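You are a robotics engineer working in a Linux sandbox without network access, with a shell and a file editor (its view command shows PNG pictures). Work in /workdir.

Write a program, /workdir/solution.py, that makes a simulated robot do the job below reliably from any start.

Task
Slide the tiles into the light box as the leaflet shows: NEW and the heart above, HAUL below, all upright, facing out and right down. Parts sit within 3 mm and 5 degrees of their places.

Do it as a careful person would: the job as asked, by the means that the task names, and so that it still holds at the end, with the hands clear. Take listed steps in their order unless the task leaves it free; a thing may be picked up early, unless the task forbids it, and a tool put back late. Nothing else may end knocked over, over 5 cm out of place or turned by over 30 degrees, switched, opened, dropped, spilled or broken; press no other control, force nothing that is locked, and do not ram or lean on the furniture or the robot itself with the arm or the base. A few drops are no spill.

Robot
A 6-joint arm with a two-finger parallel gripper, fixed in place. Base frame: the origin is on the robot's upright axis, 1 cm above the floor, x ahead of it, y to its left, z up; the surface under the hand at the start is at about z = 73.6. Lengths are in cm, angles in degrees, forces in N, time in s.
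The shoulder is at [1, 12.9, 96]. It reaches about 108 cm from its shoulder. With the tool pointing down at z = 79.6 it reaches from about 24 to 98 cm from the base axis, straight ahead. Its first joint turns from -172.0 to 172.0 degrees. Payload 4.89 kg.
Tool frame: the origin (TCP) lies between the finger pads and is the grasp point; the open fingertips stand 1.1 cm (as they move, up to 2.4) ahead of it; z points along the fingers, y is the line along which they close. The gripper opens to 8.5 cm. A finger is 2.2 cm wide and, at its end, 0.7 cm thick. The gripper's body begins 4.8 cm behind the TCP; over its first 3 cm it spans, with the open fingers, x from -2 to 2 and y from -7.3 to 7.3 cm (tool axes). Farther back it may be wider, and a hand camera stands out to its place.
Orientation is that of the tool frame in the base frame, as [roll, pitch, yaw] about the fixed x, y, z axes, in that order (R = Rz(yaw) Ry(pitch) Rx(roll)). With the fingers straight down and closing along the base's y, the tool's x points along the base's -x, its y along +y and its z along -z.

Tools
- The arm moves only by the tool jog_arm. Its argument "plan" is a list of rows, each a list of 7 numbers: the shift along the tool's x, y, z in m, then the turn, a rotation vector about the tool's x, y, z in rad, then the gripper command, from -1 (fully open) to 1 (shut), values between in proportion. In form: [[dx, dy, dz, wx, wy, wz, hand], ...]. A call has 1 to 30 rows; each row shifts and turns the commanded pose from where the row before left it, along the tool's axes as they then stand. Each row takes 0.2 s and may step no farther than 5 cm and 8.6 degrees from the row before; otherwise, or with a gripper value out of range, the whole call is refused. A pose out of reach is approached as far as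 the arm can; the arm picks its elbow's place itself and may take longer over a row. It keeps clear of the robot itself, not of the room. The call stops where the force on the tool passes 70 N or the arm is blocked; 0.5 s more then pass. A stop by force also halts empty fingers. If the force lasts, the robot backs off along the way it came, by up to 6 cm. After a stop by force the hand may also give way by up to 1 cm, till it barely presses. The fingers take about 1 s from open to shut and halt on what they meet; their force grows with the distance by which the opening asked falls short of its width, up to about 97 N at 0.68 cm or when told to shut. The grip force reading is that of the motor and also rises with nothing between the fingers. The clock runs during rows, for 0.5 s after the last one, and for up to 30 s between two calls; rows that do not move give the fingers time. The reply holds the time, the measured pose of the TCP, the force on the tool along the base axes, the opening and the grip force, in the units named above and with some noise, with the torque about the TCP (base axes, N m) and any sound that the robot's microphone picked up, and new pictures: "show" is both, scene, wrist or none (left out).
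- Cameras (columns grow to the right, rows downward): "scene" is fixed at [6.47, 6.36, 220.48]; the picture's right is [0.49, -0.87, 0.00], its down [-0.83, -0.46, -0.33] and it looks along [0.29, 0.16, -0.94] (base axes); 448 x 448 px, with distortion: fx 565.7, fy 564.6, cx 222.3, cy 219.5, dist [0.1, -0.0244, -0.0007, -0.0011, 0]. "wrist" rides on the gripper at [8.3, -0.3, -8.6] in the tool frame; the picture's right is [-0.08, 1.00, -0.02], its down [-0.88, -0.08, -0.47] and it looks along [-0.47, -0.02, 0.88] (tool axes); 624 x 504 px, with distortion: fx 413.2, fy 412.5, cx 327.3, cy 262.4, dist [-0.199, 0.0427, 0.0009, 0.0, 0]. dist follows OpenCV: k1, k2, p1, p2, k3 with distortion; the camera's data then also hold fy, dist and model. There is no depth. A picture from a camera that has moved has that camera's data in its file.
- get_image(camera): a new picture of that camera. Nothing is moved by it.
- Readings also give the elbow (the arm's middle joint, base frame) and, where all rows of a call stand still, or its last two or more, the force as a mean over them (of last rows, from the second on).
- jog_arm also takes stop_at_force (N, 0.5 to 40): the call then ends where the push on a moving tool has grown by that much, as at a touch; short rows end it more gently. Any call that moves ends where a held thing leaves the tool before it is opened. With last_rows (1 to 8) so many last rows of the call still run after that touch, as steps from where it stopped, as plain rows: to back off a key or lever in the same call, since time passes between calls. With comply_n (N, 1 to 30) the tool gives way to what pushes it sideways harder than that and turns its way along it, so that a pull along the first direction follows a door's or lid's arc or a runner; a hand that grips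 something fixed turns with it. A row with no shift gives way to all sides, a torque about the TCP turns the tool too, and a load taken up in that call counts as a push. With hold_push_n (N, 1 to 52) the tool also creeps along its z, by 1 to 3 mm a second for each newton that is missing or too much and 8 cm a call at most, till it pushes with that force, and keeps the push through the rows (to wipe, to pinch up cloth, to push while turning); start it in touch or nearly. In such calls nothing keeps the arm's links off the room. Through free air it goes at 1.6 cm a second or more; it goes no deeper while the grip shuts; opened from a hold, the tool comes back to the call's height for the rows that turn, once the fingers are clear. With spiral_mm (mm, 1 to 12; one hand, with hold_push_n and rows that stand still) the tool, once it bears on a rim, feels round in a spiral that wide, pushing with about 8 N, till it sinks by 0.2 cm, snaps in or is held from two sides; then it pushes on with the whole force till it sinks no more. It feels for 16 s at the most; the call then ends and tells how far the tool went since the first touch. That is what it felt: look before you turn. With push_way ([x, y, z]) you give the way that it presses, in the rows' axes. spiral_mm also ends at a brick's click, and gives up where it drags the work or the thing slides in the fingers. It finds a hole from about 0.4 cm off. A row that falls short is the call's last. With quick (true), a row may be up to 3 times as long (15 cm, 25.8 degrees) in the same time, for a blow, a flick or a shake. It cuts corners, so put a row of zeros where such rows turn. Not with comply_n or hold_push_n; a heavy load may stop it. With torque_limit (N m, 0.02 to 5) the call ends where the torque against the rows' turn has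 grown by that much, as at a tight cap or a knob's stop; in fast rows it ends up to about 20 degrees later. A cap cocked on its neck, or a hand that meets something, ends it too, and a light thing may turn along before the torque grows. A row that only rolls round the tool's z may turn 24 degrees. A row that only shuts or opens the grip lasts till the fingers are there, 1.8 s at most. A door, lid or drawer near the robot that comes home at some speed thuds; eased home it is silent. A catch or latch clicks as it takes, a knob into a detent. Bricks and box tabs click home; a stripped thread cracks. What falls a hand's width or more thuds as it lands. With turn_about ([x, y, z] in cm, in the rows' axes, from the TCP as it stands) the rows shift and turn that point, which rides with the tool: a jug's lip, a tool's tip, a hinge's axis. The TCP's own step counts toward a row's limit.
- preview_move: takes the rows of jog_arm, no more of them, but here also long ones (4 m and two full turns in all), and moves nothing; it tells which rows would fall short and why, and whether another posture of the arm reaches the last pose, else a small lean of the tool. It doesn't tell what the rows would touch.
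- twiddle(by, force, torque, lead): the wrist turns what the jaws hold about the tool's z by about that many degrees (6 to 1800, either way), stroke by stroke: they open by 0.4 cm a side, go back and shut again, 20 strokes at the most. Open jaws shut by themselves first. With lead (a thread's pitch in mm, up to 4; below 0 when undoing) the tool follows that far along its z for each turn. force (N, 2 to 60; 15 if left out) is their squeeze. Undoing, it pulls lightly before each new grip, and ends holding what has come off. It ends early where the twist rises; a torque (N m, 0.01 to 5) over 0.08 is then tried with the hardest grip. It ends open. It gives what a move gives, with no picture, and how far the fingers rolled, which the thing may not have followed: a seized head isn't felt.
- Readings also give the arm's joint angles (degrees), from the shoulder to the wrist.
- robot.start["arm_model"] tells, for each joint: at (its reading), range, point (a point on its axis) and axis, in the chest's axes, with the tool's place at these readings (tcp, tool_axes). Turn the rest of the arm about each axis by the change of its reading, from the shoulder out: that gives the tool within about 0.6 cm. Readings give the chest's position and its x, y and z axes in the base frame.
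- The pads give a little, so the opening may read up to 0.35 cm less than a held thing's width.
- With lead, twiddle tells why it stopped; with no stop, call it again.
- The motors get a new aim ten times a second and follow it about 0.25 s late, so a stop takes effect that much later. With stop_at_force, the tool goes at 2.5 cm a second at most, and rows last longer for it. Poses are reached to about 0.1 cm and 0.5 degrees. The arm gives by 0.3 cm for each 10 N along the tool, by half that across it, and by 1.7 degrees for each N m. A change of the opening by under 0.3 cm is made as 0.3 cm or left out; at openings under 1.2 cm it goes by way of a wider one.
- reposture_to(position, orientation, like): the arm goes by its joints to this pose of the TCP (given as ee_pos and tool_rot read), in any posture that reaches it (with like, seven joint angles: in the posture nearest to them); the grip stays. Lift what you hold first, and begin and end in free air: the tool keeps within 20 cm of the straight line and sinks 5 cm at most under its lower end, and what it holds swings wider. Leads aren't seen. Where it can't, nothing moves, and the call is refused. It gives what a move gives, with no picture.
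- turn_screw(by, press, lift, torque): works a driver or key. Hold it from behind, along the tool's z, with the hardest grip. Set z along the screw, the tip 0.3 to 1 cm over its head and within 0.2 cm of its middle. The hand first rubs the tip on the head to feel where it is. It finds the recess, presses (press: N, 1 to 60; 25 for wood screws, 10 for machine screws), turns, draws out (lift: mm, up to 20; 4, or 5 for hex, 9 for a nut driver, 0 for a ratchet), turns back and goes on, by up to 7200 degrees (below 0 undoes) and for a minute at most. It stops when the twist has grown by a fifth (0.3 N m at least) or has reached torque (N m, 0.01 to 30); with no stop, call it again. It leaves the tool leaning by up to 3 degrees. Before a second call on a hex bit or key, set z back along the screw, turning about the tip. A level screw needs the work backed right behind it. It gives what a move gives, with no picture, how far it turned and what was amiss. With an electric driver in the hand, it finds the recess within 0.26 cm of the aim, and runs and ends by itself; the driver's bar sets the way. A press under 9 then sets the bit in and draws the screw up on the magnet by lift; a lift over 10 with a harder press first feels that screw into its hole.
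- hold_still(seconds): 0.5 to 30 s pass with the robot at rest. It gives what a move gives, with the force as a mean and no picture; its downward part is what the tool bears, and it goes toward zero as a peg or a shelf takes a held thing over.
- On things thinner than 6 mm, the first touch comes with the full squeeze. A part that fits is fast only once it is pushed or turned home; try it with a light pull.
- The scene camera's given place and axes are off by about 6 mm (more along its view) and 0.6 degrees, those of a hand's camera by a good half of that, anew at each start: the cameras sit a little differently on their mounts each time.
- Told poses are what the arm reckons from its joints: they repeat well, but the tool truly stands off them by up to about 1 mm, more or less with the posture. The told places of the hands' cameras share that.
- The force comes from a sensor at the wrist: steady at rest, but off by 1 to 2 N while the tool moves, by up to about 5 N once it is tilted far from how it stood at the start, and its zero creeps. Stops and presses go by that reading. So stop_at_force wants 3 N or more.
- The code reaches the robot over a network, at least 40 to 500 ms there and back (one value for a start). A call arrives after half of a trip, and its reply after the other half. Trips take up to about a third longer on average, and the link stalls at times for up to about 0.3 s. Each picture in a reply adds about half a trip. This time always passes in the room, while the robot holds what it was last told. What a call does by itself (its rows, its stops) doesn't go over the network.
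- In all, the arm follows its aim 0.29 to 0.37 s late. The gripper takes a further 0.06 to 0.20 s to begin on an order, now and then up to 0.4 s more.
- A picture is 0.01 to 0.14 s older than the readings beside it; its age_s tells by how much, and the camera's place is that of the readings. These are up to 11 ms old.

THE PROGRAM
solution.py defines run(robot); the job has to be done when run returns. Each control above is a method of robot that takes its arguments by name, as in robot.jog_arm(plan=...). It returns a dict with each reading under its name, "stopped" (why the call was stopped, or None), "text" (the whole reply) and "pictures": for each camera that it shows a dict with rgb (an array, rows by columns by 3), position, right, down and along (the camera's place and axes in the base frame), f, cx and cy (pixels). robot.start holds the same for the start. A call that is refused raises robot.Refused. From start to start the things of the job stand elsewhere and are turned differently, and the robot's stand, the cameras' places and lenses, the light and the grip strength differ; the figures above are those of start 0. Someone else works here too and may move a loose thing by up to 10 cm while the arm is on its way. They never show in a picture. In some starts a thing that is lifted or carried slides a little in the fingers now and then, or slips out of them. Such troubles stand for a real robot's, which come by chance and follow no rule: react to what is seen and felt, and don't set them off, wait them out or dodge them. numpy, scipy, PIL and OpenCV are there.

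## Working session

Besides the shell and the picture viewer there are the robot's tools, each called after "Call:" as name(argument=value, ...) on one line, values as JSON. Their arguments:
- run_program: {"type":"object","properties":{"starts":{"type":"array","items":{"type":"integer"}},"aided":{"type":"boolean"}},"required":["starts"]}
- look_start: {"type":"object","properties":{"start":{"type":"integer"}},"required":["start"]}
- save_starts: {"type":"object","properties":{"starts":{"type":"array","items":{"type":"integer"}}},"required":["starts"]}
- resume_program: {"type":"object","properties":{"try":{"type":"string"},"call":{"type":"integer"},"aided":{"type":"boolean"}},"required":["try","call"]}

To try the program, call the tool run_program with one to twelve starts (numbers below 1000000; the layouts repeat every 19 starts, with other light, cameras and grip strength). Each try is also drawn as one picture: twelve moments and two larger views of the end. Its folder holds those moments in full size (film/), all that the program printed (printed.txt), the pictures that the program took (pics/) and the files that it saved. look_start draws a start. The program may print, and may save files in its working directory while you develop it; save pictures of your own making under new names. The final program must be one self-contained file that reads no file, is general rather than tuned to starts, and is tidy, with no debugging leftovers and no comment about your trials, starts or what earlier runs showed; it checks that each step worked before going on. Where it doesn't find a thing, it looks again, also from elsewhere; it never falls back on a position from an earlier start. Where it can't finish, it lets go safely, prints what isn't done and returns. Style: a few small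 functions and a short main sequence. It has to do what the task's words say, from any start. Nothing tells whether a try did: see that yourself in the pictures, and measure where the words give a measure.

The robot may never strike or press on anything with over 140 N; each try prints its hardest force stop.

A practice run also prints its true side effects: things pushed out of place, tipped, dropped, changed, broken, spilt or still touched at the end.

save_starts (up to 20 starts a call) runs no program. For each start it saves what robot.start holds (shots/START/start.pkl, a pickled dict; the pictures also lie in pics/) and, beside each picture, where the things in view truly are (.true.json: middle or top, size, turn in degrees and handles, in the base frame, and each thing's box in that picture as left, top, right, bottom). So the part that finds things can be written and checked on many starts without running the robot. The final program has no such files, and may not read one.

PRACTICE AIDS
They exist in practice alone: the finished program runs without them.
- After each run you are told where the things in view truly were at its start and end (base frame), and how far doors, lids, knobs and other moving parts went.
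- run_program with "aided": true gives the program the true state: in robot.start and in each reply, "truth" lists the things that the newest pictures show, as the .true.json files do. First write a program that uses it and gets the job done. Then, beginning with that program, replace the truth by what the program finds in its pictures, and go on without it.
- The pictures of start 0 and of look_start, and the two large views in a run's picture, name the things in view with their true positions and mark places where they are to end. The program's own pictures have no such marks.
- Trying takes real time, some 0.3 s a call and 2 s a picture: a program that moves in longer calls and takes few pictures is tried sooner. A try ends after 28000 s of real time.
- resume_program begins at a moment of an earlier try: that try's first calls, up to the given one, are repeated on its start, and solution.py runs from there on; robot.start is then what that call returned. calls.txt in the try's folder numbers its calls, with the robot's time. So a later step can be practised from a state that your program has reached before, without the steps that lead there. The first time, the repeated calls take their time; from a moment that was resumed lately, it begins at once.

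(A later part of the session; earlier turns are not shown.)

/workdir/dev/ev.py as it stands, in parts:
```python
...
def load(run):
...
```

View /workdir/dev/a.png

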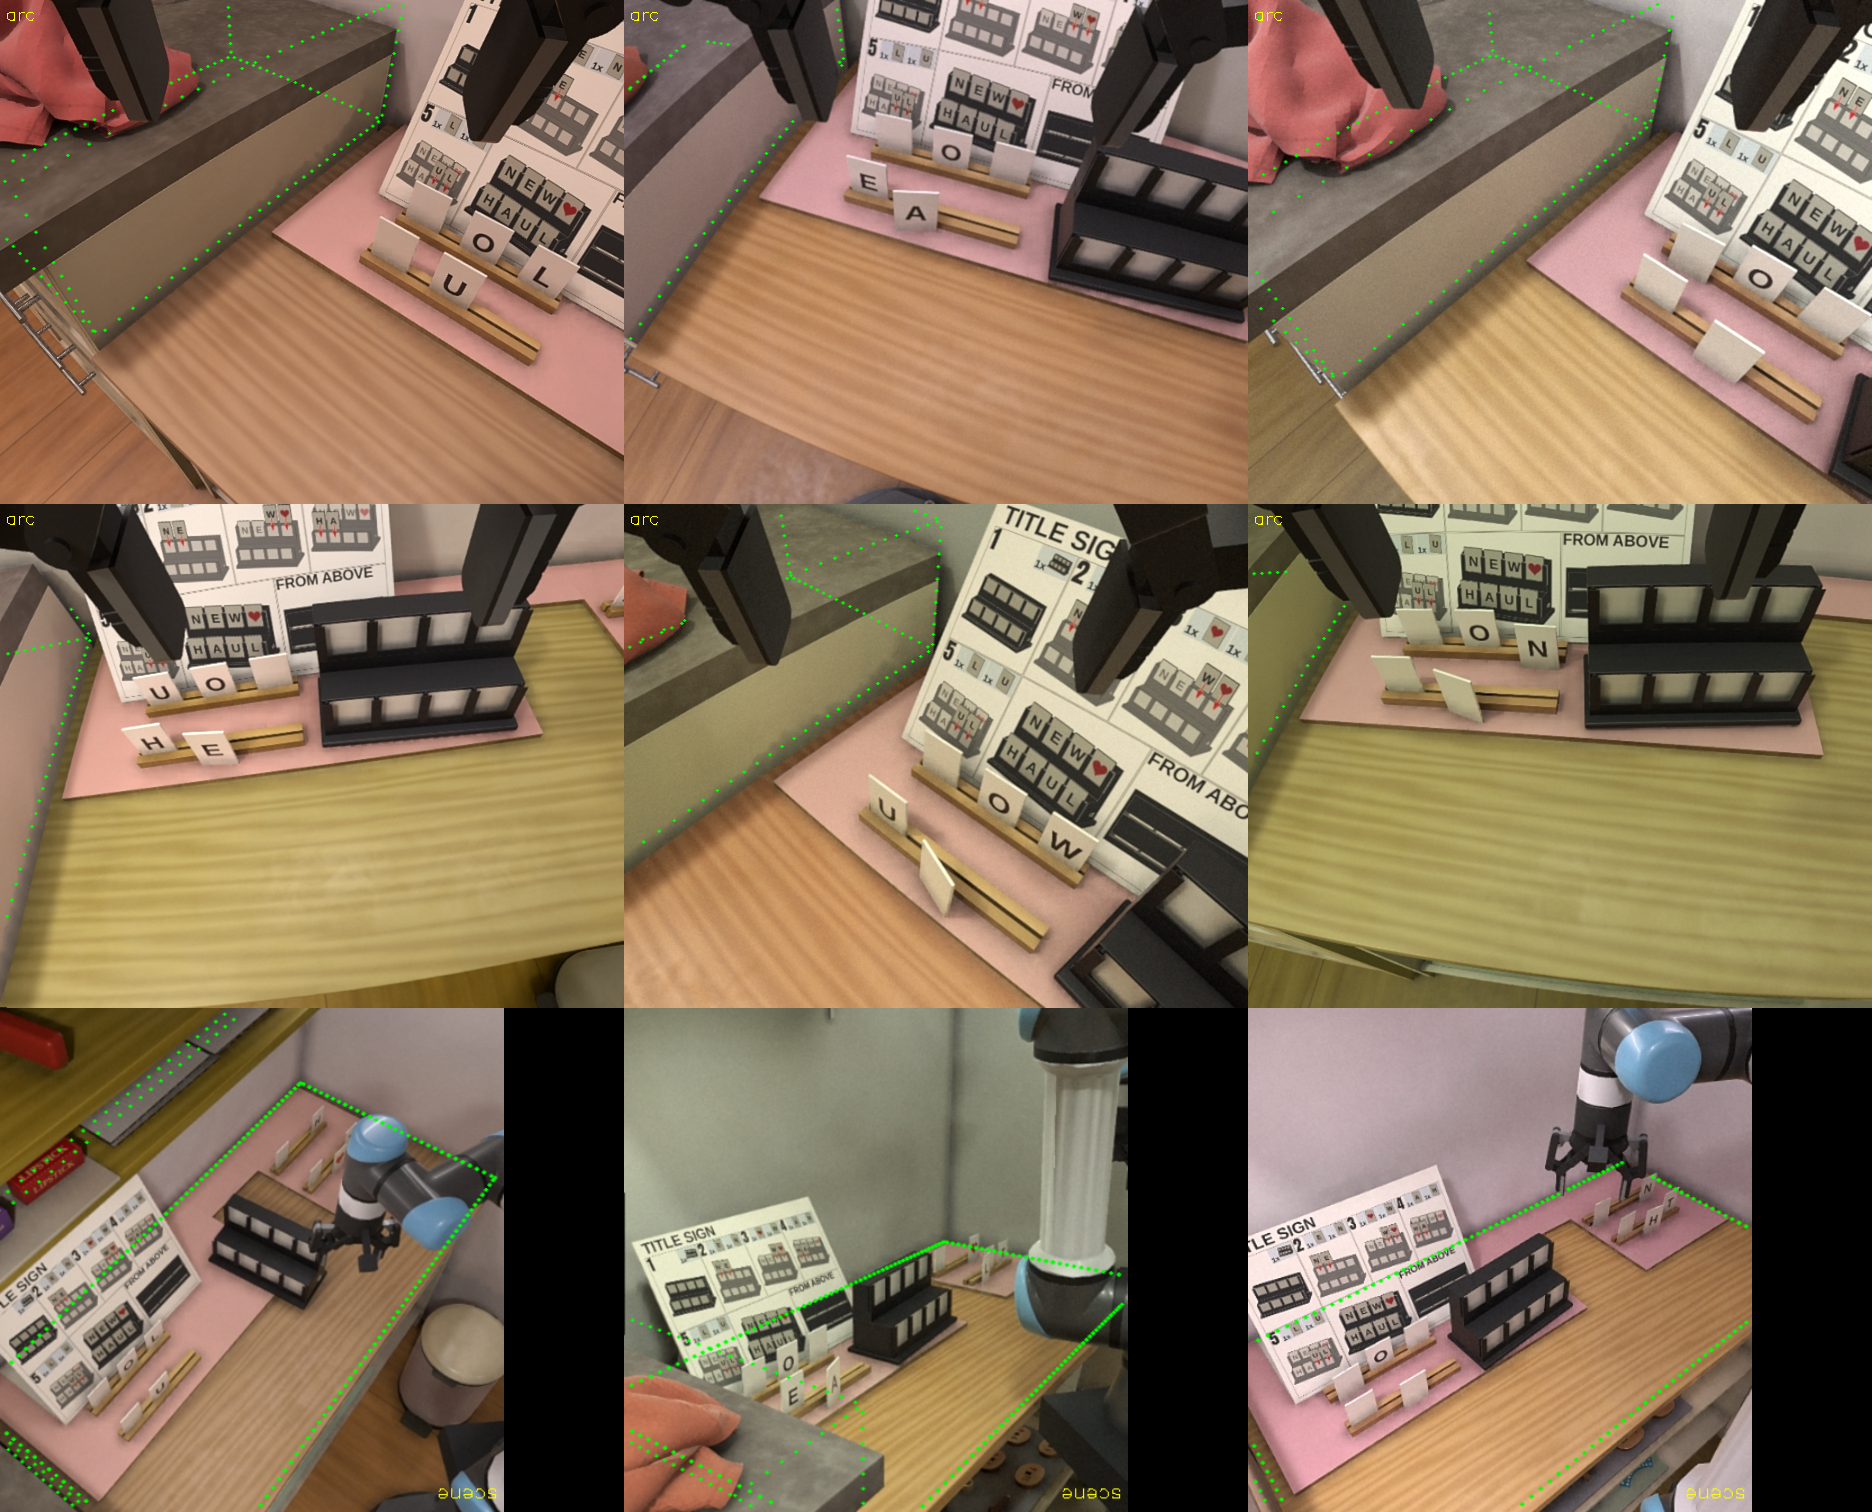

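```bash
cd /workdir && grep -hE "mouth|enter|retry|slide" runs/010_start5/printed.txt runs/010_start10/printed.txt | cut -c1-220 | head -70; grep -hE -B3 -A3 "left the tool" runs/0*/printed.txt | cut -c1-200 | head -80; grep -h "sound" -r runs/*/calls.txt | head -3; python3 - <<'EOF'
import pickle,glob
K=set()
for f in glob.glob('runs/0*/log.pkl'):
    for r in pickle.load(open(f,'rb')):
        if isinstance(r,dict): K|=set(r.keys()); K.add('S:'+str(r.get('stopped'))[:30])
print(K)
EOF
```

```text
116.7 mouth [41.8 48.3 98.7] [ 0.08  0.04 -0.03] [ 0.2  0.1 -0. ] [0.1, 0.1, -0.1] 0.3  
119.1 enter [41.8 48.3 96.8] [0.08 0.06 1.03] [ 0.3  0.2 -0. ] [0.4, -0.3, 0.8] 0.3 stopped in row 9: the force on the tool changed by as much as was asked; the commanded pose now lies on the row's line, as far along as 
120.5 retry [41.8 48.2 98.3] [-0.    0.03 -0.07] [-0.1 -0.2 -0. ] [0.1, -0.2, -0.5] 0.3  
123.3 enter [41.8 48.2 96.8] [ 0.04  0.07 -0.02] [ 0.1 -0.2  0. ] [1.4, 1.7, 0.6] 0.3  
126.7 slide [41.8 48.2 92.8] [-0.01  0.03  0.01] [ 0.1 -0.2 -0.1] [0.9, 3.1, 1.8] 0.3  
160.0 mouth [46.4 44.8 98.7] [-0.02  0.   -0.04] [-0.4 -0.2  0.4] [0.4, -0.5, -0.3] 0.3  
163.2 enter [46.4 44.8 96.8] [-0.06  0.    0.03] [-0.2 -0.5  0.3] [-0.8, 2.2, 0.8] 0.3  
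166.6 slide [46.4 44.9 92.8] [-0.13 -0.01  0.09] [-0.2 -0.3  0.2] [-0.6, 3.7, 1.7] 0.3  
200.0 mouth [50.9 41.4 98.7] [-0.01 -0.04 -0.02] [-0.3 -0.4  0.1] [-0.4, -0.4, -0.6] 0.3  
203.3 enter [50.9 41.4 96.8] [-0.02 -0.07  0.02] [ 0.  -0.3 -0. ] [1.3, 1.3, 0.5] 0.3  
206.7 slide [51.  41.5 92.8] [-0.02 -0.06  0.11] [-0.1 -0.4 -0. ] [1.3, 2.5, 0.5] 0.3  
239.6 mouth [55.5 38.  98.7] [-0.08 -0.16  0.06] [-0.3 -0.1  0.1] [-0.2, 0.3, -0.3] 0.3  
242.9 enter [55.5 38.  96.8] [-0.   -0.06  0.06] [-0.2 -0.1 -0. ] [0.8, 0.7, -0.2] 0.3  
246.2 slide [55.5 38.  92.8] [-0.07 -0.13  0.1 ] [-0.3 -0.1  0.1] [-0.1, 0.1, -0.5] 0.3  
278.0 mouth [38.8 44.2 91.5] [-0.15 -0.22  0.14] [ 0.1  0.3 -0.1] [0.0, -0.3, 0.0] 0.3  
280.6 enter [38.8 44.2 89.6] [-0.14 -0.17  1.05] [ 0.1  0.2 -0.1] [0.0, -0.6, 0.8] 0.3 stopped in row 10: the force on the tool changed by as much as was asked; the commanded pose now lies on the row's line, as far along
282.0 retry [38.7 44.1 91.1] [ 0.03 -0.07 -0.03] [ 0.1  0.3 -0.1] [-0.2, -0.7, -0.7] 0.3  
284.8 enter [38.7 44.1 89.6] [ 0.05 -0.    0.02] [-0.   0.2 -0. ] [0.0, 2.4, 1.2] 0.3  
286.8 slide [38.8 44.1 88.2] [0.02 0.01 0.  ] [ 0.2 -0.  -0.1] [0.2, 1.3, 0.6] 0.3  
316.8 mouth [43.3 40.8 91.5] [-0.03 -0.02  0.05] [-0.2  0.2  0.2] [-0.6, 0.1, -0.5] 0.3  
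320.0 enter [43.3 40.8 89.6] [-0.11  0.04  0.03] [ 0.  -0.1  0.1] [-1.1, 2.2, 0.5] 0.3  
322.0 slide [43.3 40.8 88.2] [-0.1   0.03  0.06] [-0.2 -0.2  0.1] [-3.2, 2.2, 1.1] 0.3  
357.0 mouth [47.8 37.3 91.5] [-0.05 -0.05  0.04] [-0.3  0.2  0.2] [0.1, -0.2, -0.4] 0.3  
360.2 enter [47.8 37.3 89.6] [-0.1   0.02  0.05] [ 0.1 -0.2  0.1] [-1.5, 2.1, 1.2] 0.3  
362.2 slide [47.8 37.4 88.2] [-0.13 -0.02  0.03] [ 0.1 -0.2  0.1] [-0.6, 2.6, 1.5] 0.3  
396.4 mouth [52.4 33.9 91.5] [-0.06 -0.1   0.  ] [-0.2 -0.1  0.2] [0.2, -0.2, -0.3] 0.3  
399.6 enter [52.4 33.9 89.6] [-0.05 -0.05  0.15] [ 0.1 -0.3  0.1] [-0.8, 1.9, 1.2] 0.3  
401.6 slide [52.4 33.9 88.2] [-0.1  -0.07  0.09] [ 0.1 -0.3  0.1] [-0.8, 2.7, 0.8] 0.3  
91.8 mouth [48.7 52.  98.4] [ 0.06 -0.09 -0.1 ] [0.2 0.1 0.2] [0.0, 0.4, 0.4] 0.28  
95.3 enter [48.7 52.  96.5] [ 0.08 -0.12 -0.05] [-0.3 -0.   0.2] [2.3, 2.3, 0.8] 0.28  
98.8 slide [48.7 52.  92.5] [ 0.06 -0.08 -0.03] [-0.1  0.1  0.1] [3.3, 4.2, 1.3] 0.28  
132.9 mouth [53.3 48.5 98.4] [-0.01 -0.16 -0.1 ] [-0.4  0.2  0.2] [0.0, 0.4, -0.1] 0.28  
135.6 enter [53.3 48.5 96.5] [ 0.   -0.15  0.98] [-0.3  0.3  0.2] [0.5, 0.1, 0.7] 0.28 stopped in row 9: the force on the tool changed by as much as was asked; the commanded pose now lies on the row's line, as far along 
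137.2 retry [53.2 48.5 98. ] [-0.05 -0.02  0.  ] [0.1 0.  0.2] [0.0, 0.3, -0.2] 0.28  
140.1 enter [53.2 48.5 96.5] [-0.07  0.14 -0.02] [ 0.3 -0.4  0.1] [-1.1, 3.5, 1.4] 0.28  
143.7 slide [53.2 48.5 92.5] [-0.08  0.14  0.02] [ 0.2 -0.4  0.1] [-1.5, 4.3, 1.2] 0.28  
179.5 mouth [57.8 45.1 98.4] [-0.03 -0.08 -0.05] [ 0.1 -0.3  0. ] [0.1, 0.6, 0.1] 0.28  
183.0 enter [57.8 45.1 96.5] [ 0.01 -0.04 -0.06] [ 0.1 -0.3  0. ] [0.0, 0.6, -0.2] 0.28  
186.6 slide [57.9 45.2 92.5] [-0.   -0.04  0.06] [ 0.1 -0.3  0. ] [0.0, 0.6, 0.1] 0.28  
223.8 mouth [62.4 41.7 98.4] [ 0.02 -0.05  0.15] [ 0.3 -0.2  0. ] [-0.1, 1.4, 0.3] 0.28  
227.3 enter [62.4 41.7 96.5] [ 0.02 -0.04  0.12] [ 0.3 -0.2  0. ] [-0.1, 1.4, 0.2] 0.28  
230.8 slide [62.4 41.7 92.5] [-0.04 -0.05  0.2 ] [ 0.3 -0.2  0. ] [0.2, 1.0, -0.1] 0.28  
267.9 mouth [45.7 48.  91.2] [-0.11 -0.13  0.22] [-0.  -0.1 -0.3] [-0.1, 0.8, 0.0] 0.28  
271.5 enter [45.7 48.  89.3] [-0.05 -0.05  0.26] [ 0.4 -0.2 -0.1] [1.7, 3.7, 0.7] 0.28  
273.6 slide [45.7 48.  87.9] [-0.05 -0.09  0.26] [ 0.3 -0.1 -0.1] [2.0, 3.8, 1.2] 0.28  
310.8 mouth [50.3 44.6 91.2] [-0.08 -0.11  0.19] [ 0.  -0.4  0.1] [0.1, 1.3, -0.1] 0.28  
314.3 enter [50.3 44.6 89.3] [-0.06 -0.09  0.2 ] [ 0.4 -0.4  0.1] [1.2, 3.0, 1.2] 0.28  
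316.5 slide [50.3 44.6 87.9] [-0.06 -0.06  0.2 ] [ 0.1 -0.4  0.1] [0.8, 2.1, 0.4] 0.28  
351.1 mouth [54.8 41.1 91.2] [-0.02 -0.16  0.2 ] [-0.  -0.   0.2] [0.1, 1.0, 0.0] 0.28  
354.6 enter [54.8 41.1 89.3] [ 0.01 -0.11  0.22] [-0.3  0.1  0.1] [0.6, 3.5, 0.8] 0.28  
356.8 slide [54.8 41.2 87.9] [ 0.01 -0.11  0.21] [-0.3  0.1  0.1] [0.8, 3.6, 0.7] 0.28  
419.6 mouth [59.4 37.7 91.2] [ 0.04  0.05 -0.01] [-0.2  0.1  0. ] [0.4, 0.9, 0.4] 0.28  
422.4 enter [59.4 37.7 89.3] [0.08 0.07 1.  ] [-0.2  0.1  0. ] [-0.1, 0.9, 0.6] 0.28 stopped in row 9: the force on the tool changed by as much as was asked; the commanded pose now lies on the row's line, as far along as
423.9 retry [59.3 37.6 90.8] [-0.02 -0.02 -0.01] [ 0.2 -0.2  0. ] [0.5, 0.6, -0.2] 0.28  
426.9 enter [59.3 37.6 89.3] [-0.02  0.04  0.07] [-0.3 -0.2 -0. ] [2.7, 3.2, 1.6] 0.28  
429.1 slide [59.3 37.6 87.9] [ 0.01  0.02 -0.05] [-0.2 -0.1  0.1] [2.3, 3.7, 1.0] 0.28  
67.6 down [85.5 -9.3 83. ] [ 0.06  0.38 -0.23] [ 0.2  0.1 -0.3] [-0.6, 0.0, 0.8] 2.35  
      held [-0.24 -0.05  4.27] 1 129.0 [85.6, -9.2, 78.5]
69.3 jaws grasp 0.31 [-2.4, -1.8, 0.6] 
70.8 lift [85.5 -9.3 86. ] [ 0.12  0.38 -0.25] [ 0.1  0.1 -0.3] [-0.9, 0.0, 0.3] 0.0 stopped in row 6: the held thing left the tool; the commanded pose is now the measured one 
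72.7 lift [85.5 -9.3 92. ] [-0.06  0.   -0.01] [0.1 0.1 0.2] [-1.0, -0.1, 0.1] 0.0  
      held [ 0.05  0.41 13.49] 5 129.0 [85.7, -9.0, 78.5]
74.4 up [ 85.5  -9.3 101.9] [-0.03  0.    0.  ] [0.1 0.1 0.2] [-0.4, 0.5, 0.1] 0.0  
--
      held [ 0.04 -0.01  4.52] 1 129.0 [88.1, 3.2, 78.5]
276.8 jaws grasp 0.27 [-0.1, 0.1, 0.8] 
278.7 lift [88.2  3.3 86. ] [-0.08 -0.12  0.03] [-0.1 -0.4 -0.1] [-0.7, -0.6, 0.8] 0.27  
280.1 lift [88.2  3.3 92. ] [-0.08 -0.11  0.03] [-0.1 -0.5 -0.1] [-0.1, -0.6, 0.4] 0.0 stopped in row 5: the held thing left the tool; the commanded pose is now the measured one 
      held [ 0.04  0.4  13.33] 5 129.0 [88.5, 3.4, 78.7]
281.9 up [ 88.1   3.2 101.9] [ 0.01  0.   -0.02] [-0.   0.1  0. ] [-1.1, 0.0, 0.7] 0.0  
287.9 above [ 52.2  18.3 101.9] [ 0.01 -0.01  0.01] [ 0.1 -0.3 -0.1] [-0.6, -0.6, 0.8] 0.0  
--
69.5 down [23.6 65.8 84.5] [ 0.    0.09 -0.18] [-0.1 -0.3 -0. ] [-0.1, 0.3, 0.8] 2.28  
      held [-0.03 -0.08  4.32] 0 -39.0 [23.6, 65.8, 80.0]
71.4 jaws grasp 0.26 [-0.2, 0.2, 0.7] 
72.9 lift [23.6 65.8 87.5] [-0.02  0.09 -0.22] [-0.1 -0.3 -0. ] [-0.2, 0.4, -0.4] 0.0 stopped in row 5: the held thing left the tool; the commanded pose is now the measured one 
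74.8 lift [23.6 65.8 93.5] [ 0.01 -0.02  0.03] [-0.1 -0.3 -0. ] [0.1, -0.1, -0.2] 0.0  
      held [ 9.000e-02 -1.000e-02  1.353e+01] 0 -39.0 [23.6, 65.8, 80.0]
76.7 up [ 23.6  65.8 103.4] [ 0.05 -0.01  0.01] [-0.1 -0.3 -0. ] [0.4, -0.1, 0.0] 0.0  
--
65.2 down [73.6 16.7 83.4] [-0.02  0.07  0.06] [0.1 0.1 0.2] [0.1, 0.2, 0.3] 2.4  
      held [-0.07 -0.03  4.56] 0 139.0 [73.6, 16.7, 78.9]
66.9 jaws grasp 0.27 [0.2, 0.1, 0.3] 
68.3 lift [73.6 16.7 86.4] [-0.04  0.06  0.04] [0.1 0.1 0.2] [-0.1, -0.5, -0.1] 0.0 stopped in row 5: the held thing left the tool; the commanded pose is now the measured one 
70.0 lift [73.6 16.7 92.4] [ 0.01 -0.04  0.01] [0.1 0.1 0.2] [0.3, -0.6, -0.1] 0.0  
      held [ 0.02 -0.09 13.51] 2 139.0 [73.5, 16.6, 78.9]
71.7 up [ 73.6  16.7 102.3] [-0.03 -0.02  0.  ] [0.1 0.1 0.2] [0.6, 0.4, 0.5] 0.0  
{'pictures', 'S:stopped in row 10: the force o', 'S:stopped in row 8: the force on', 'chest axes', 'S:row 1 (row 1: the arm would me', 'ft_torque', 'truth', 'ee_pos', 'board', 'S:stopped in row 9: the force on', 'stopped in row 11', 'wrist_force', 'out of reach, approached as far as the arm can', 'stopped in row 6', 'S:row 22 (row 22: joint 3 at its', 'S:row 12 (row 12: the arm would ', 'stopped in row 3', 'stopped', 'S:stopped in row 11: the force o', 'tool_rot', 'S:stopped in row 4: the force on', 'S:stopped in row 5: the held thi', 'S:stopped in row 6: the force on', 'chest position', 't', 'S:stopped in row 6: the held thi', 'text', 'S:row 7 (row 7: the arm would me', 'S:row 1 (row 1: joint 3 at its e', 'gripper_width', 'mean force', "joints allow a turn about the tool's z of", 'tag', 'stopped in row 8', 'stopped in row 7', 'S:stopped in row 7: the force on', 'finger_force', 'stopped in row 9', 'elbow', 'S:None', 'arm_model', 'S:row 3 (row 3: joint 3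 at its e', 'joint angles', 'S:stopped in row 3: the force on', 'stopped in row 4', 'stopped in row 10', 'stopped in row 5'}
```

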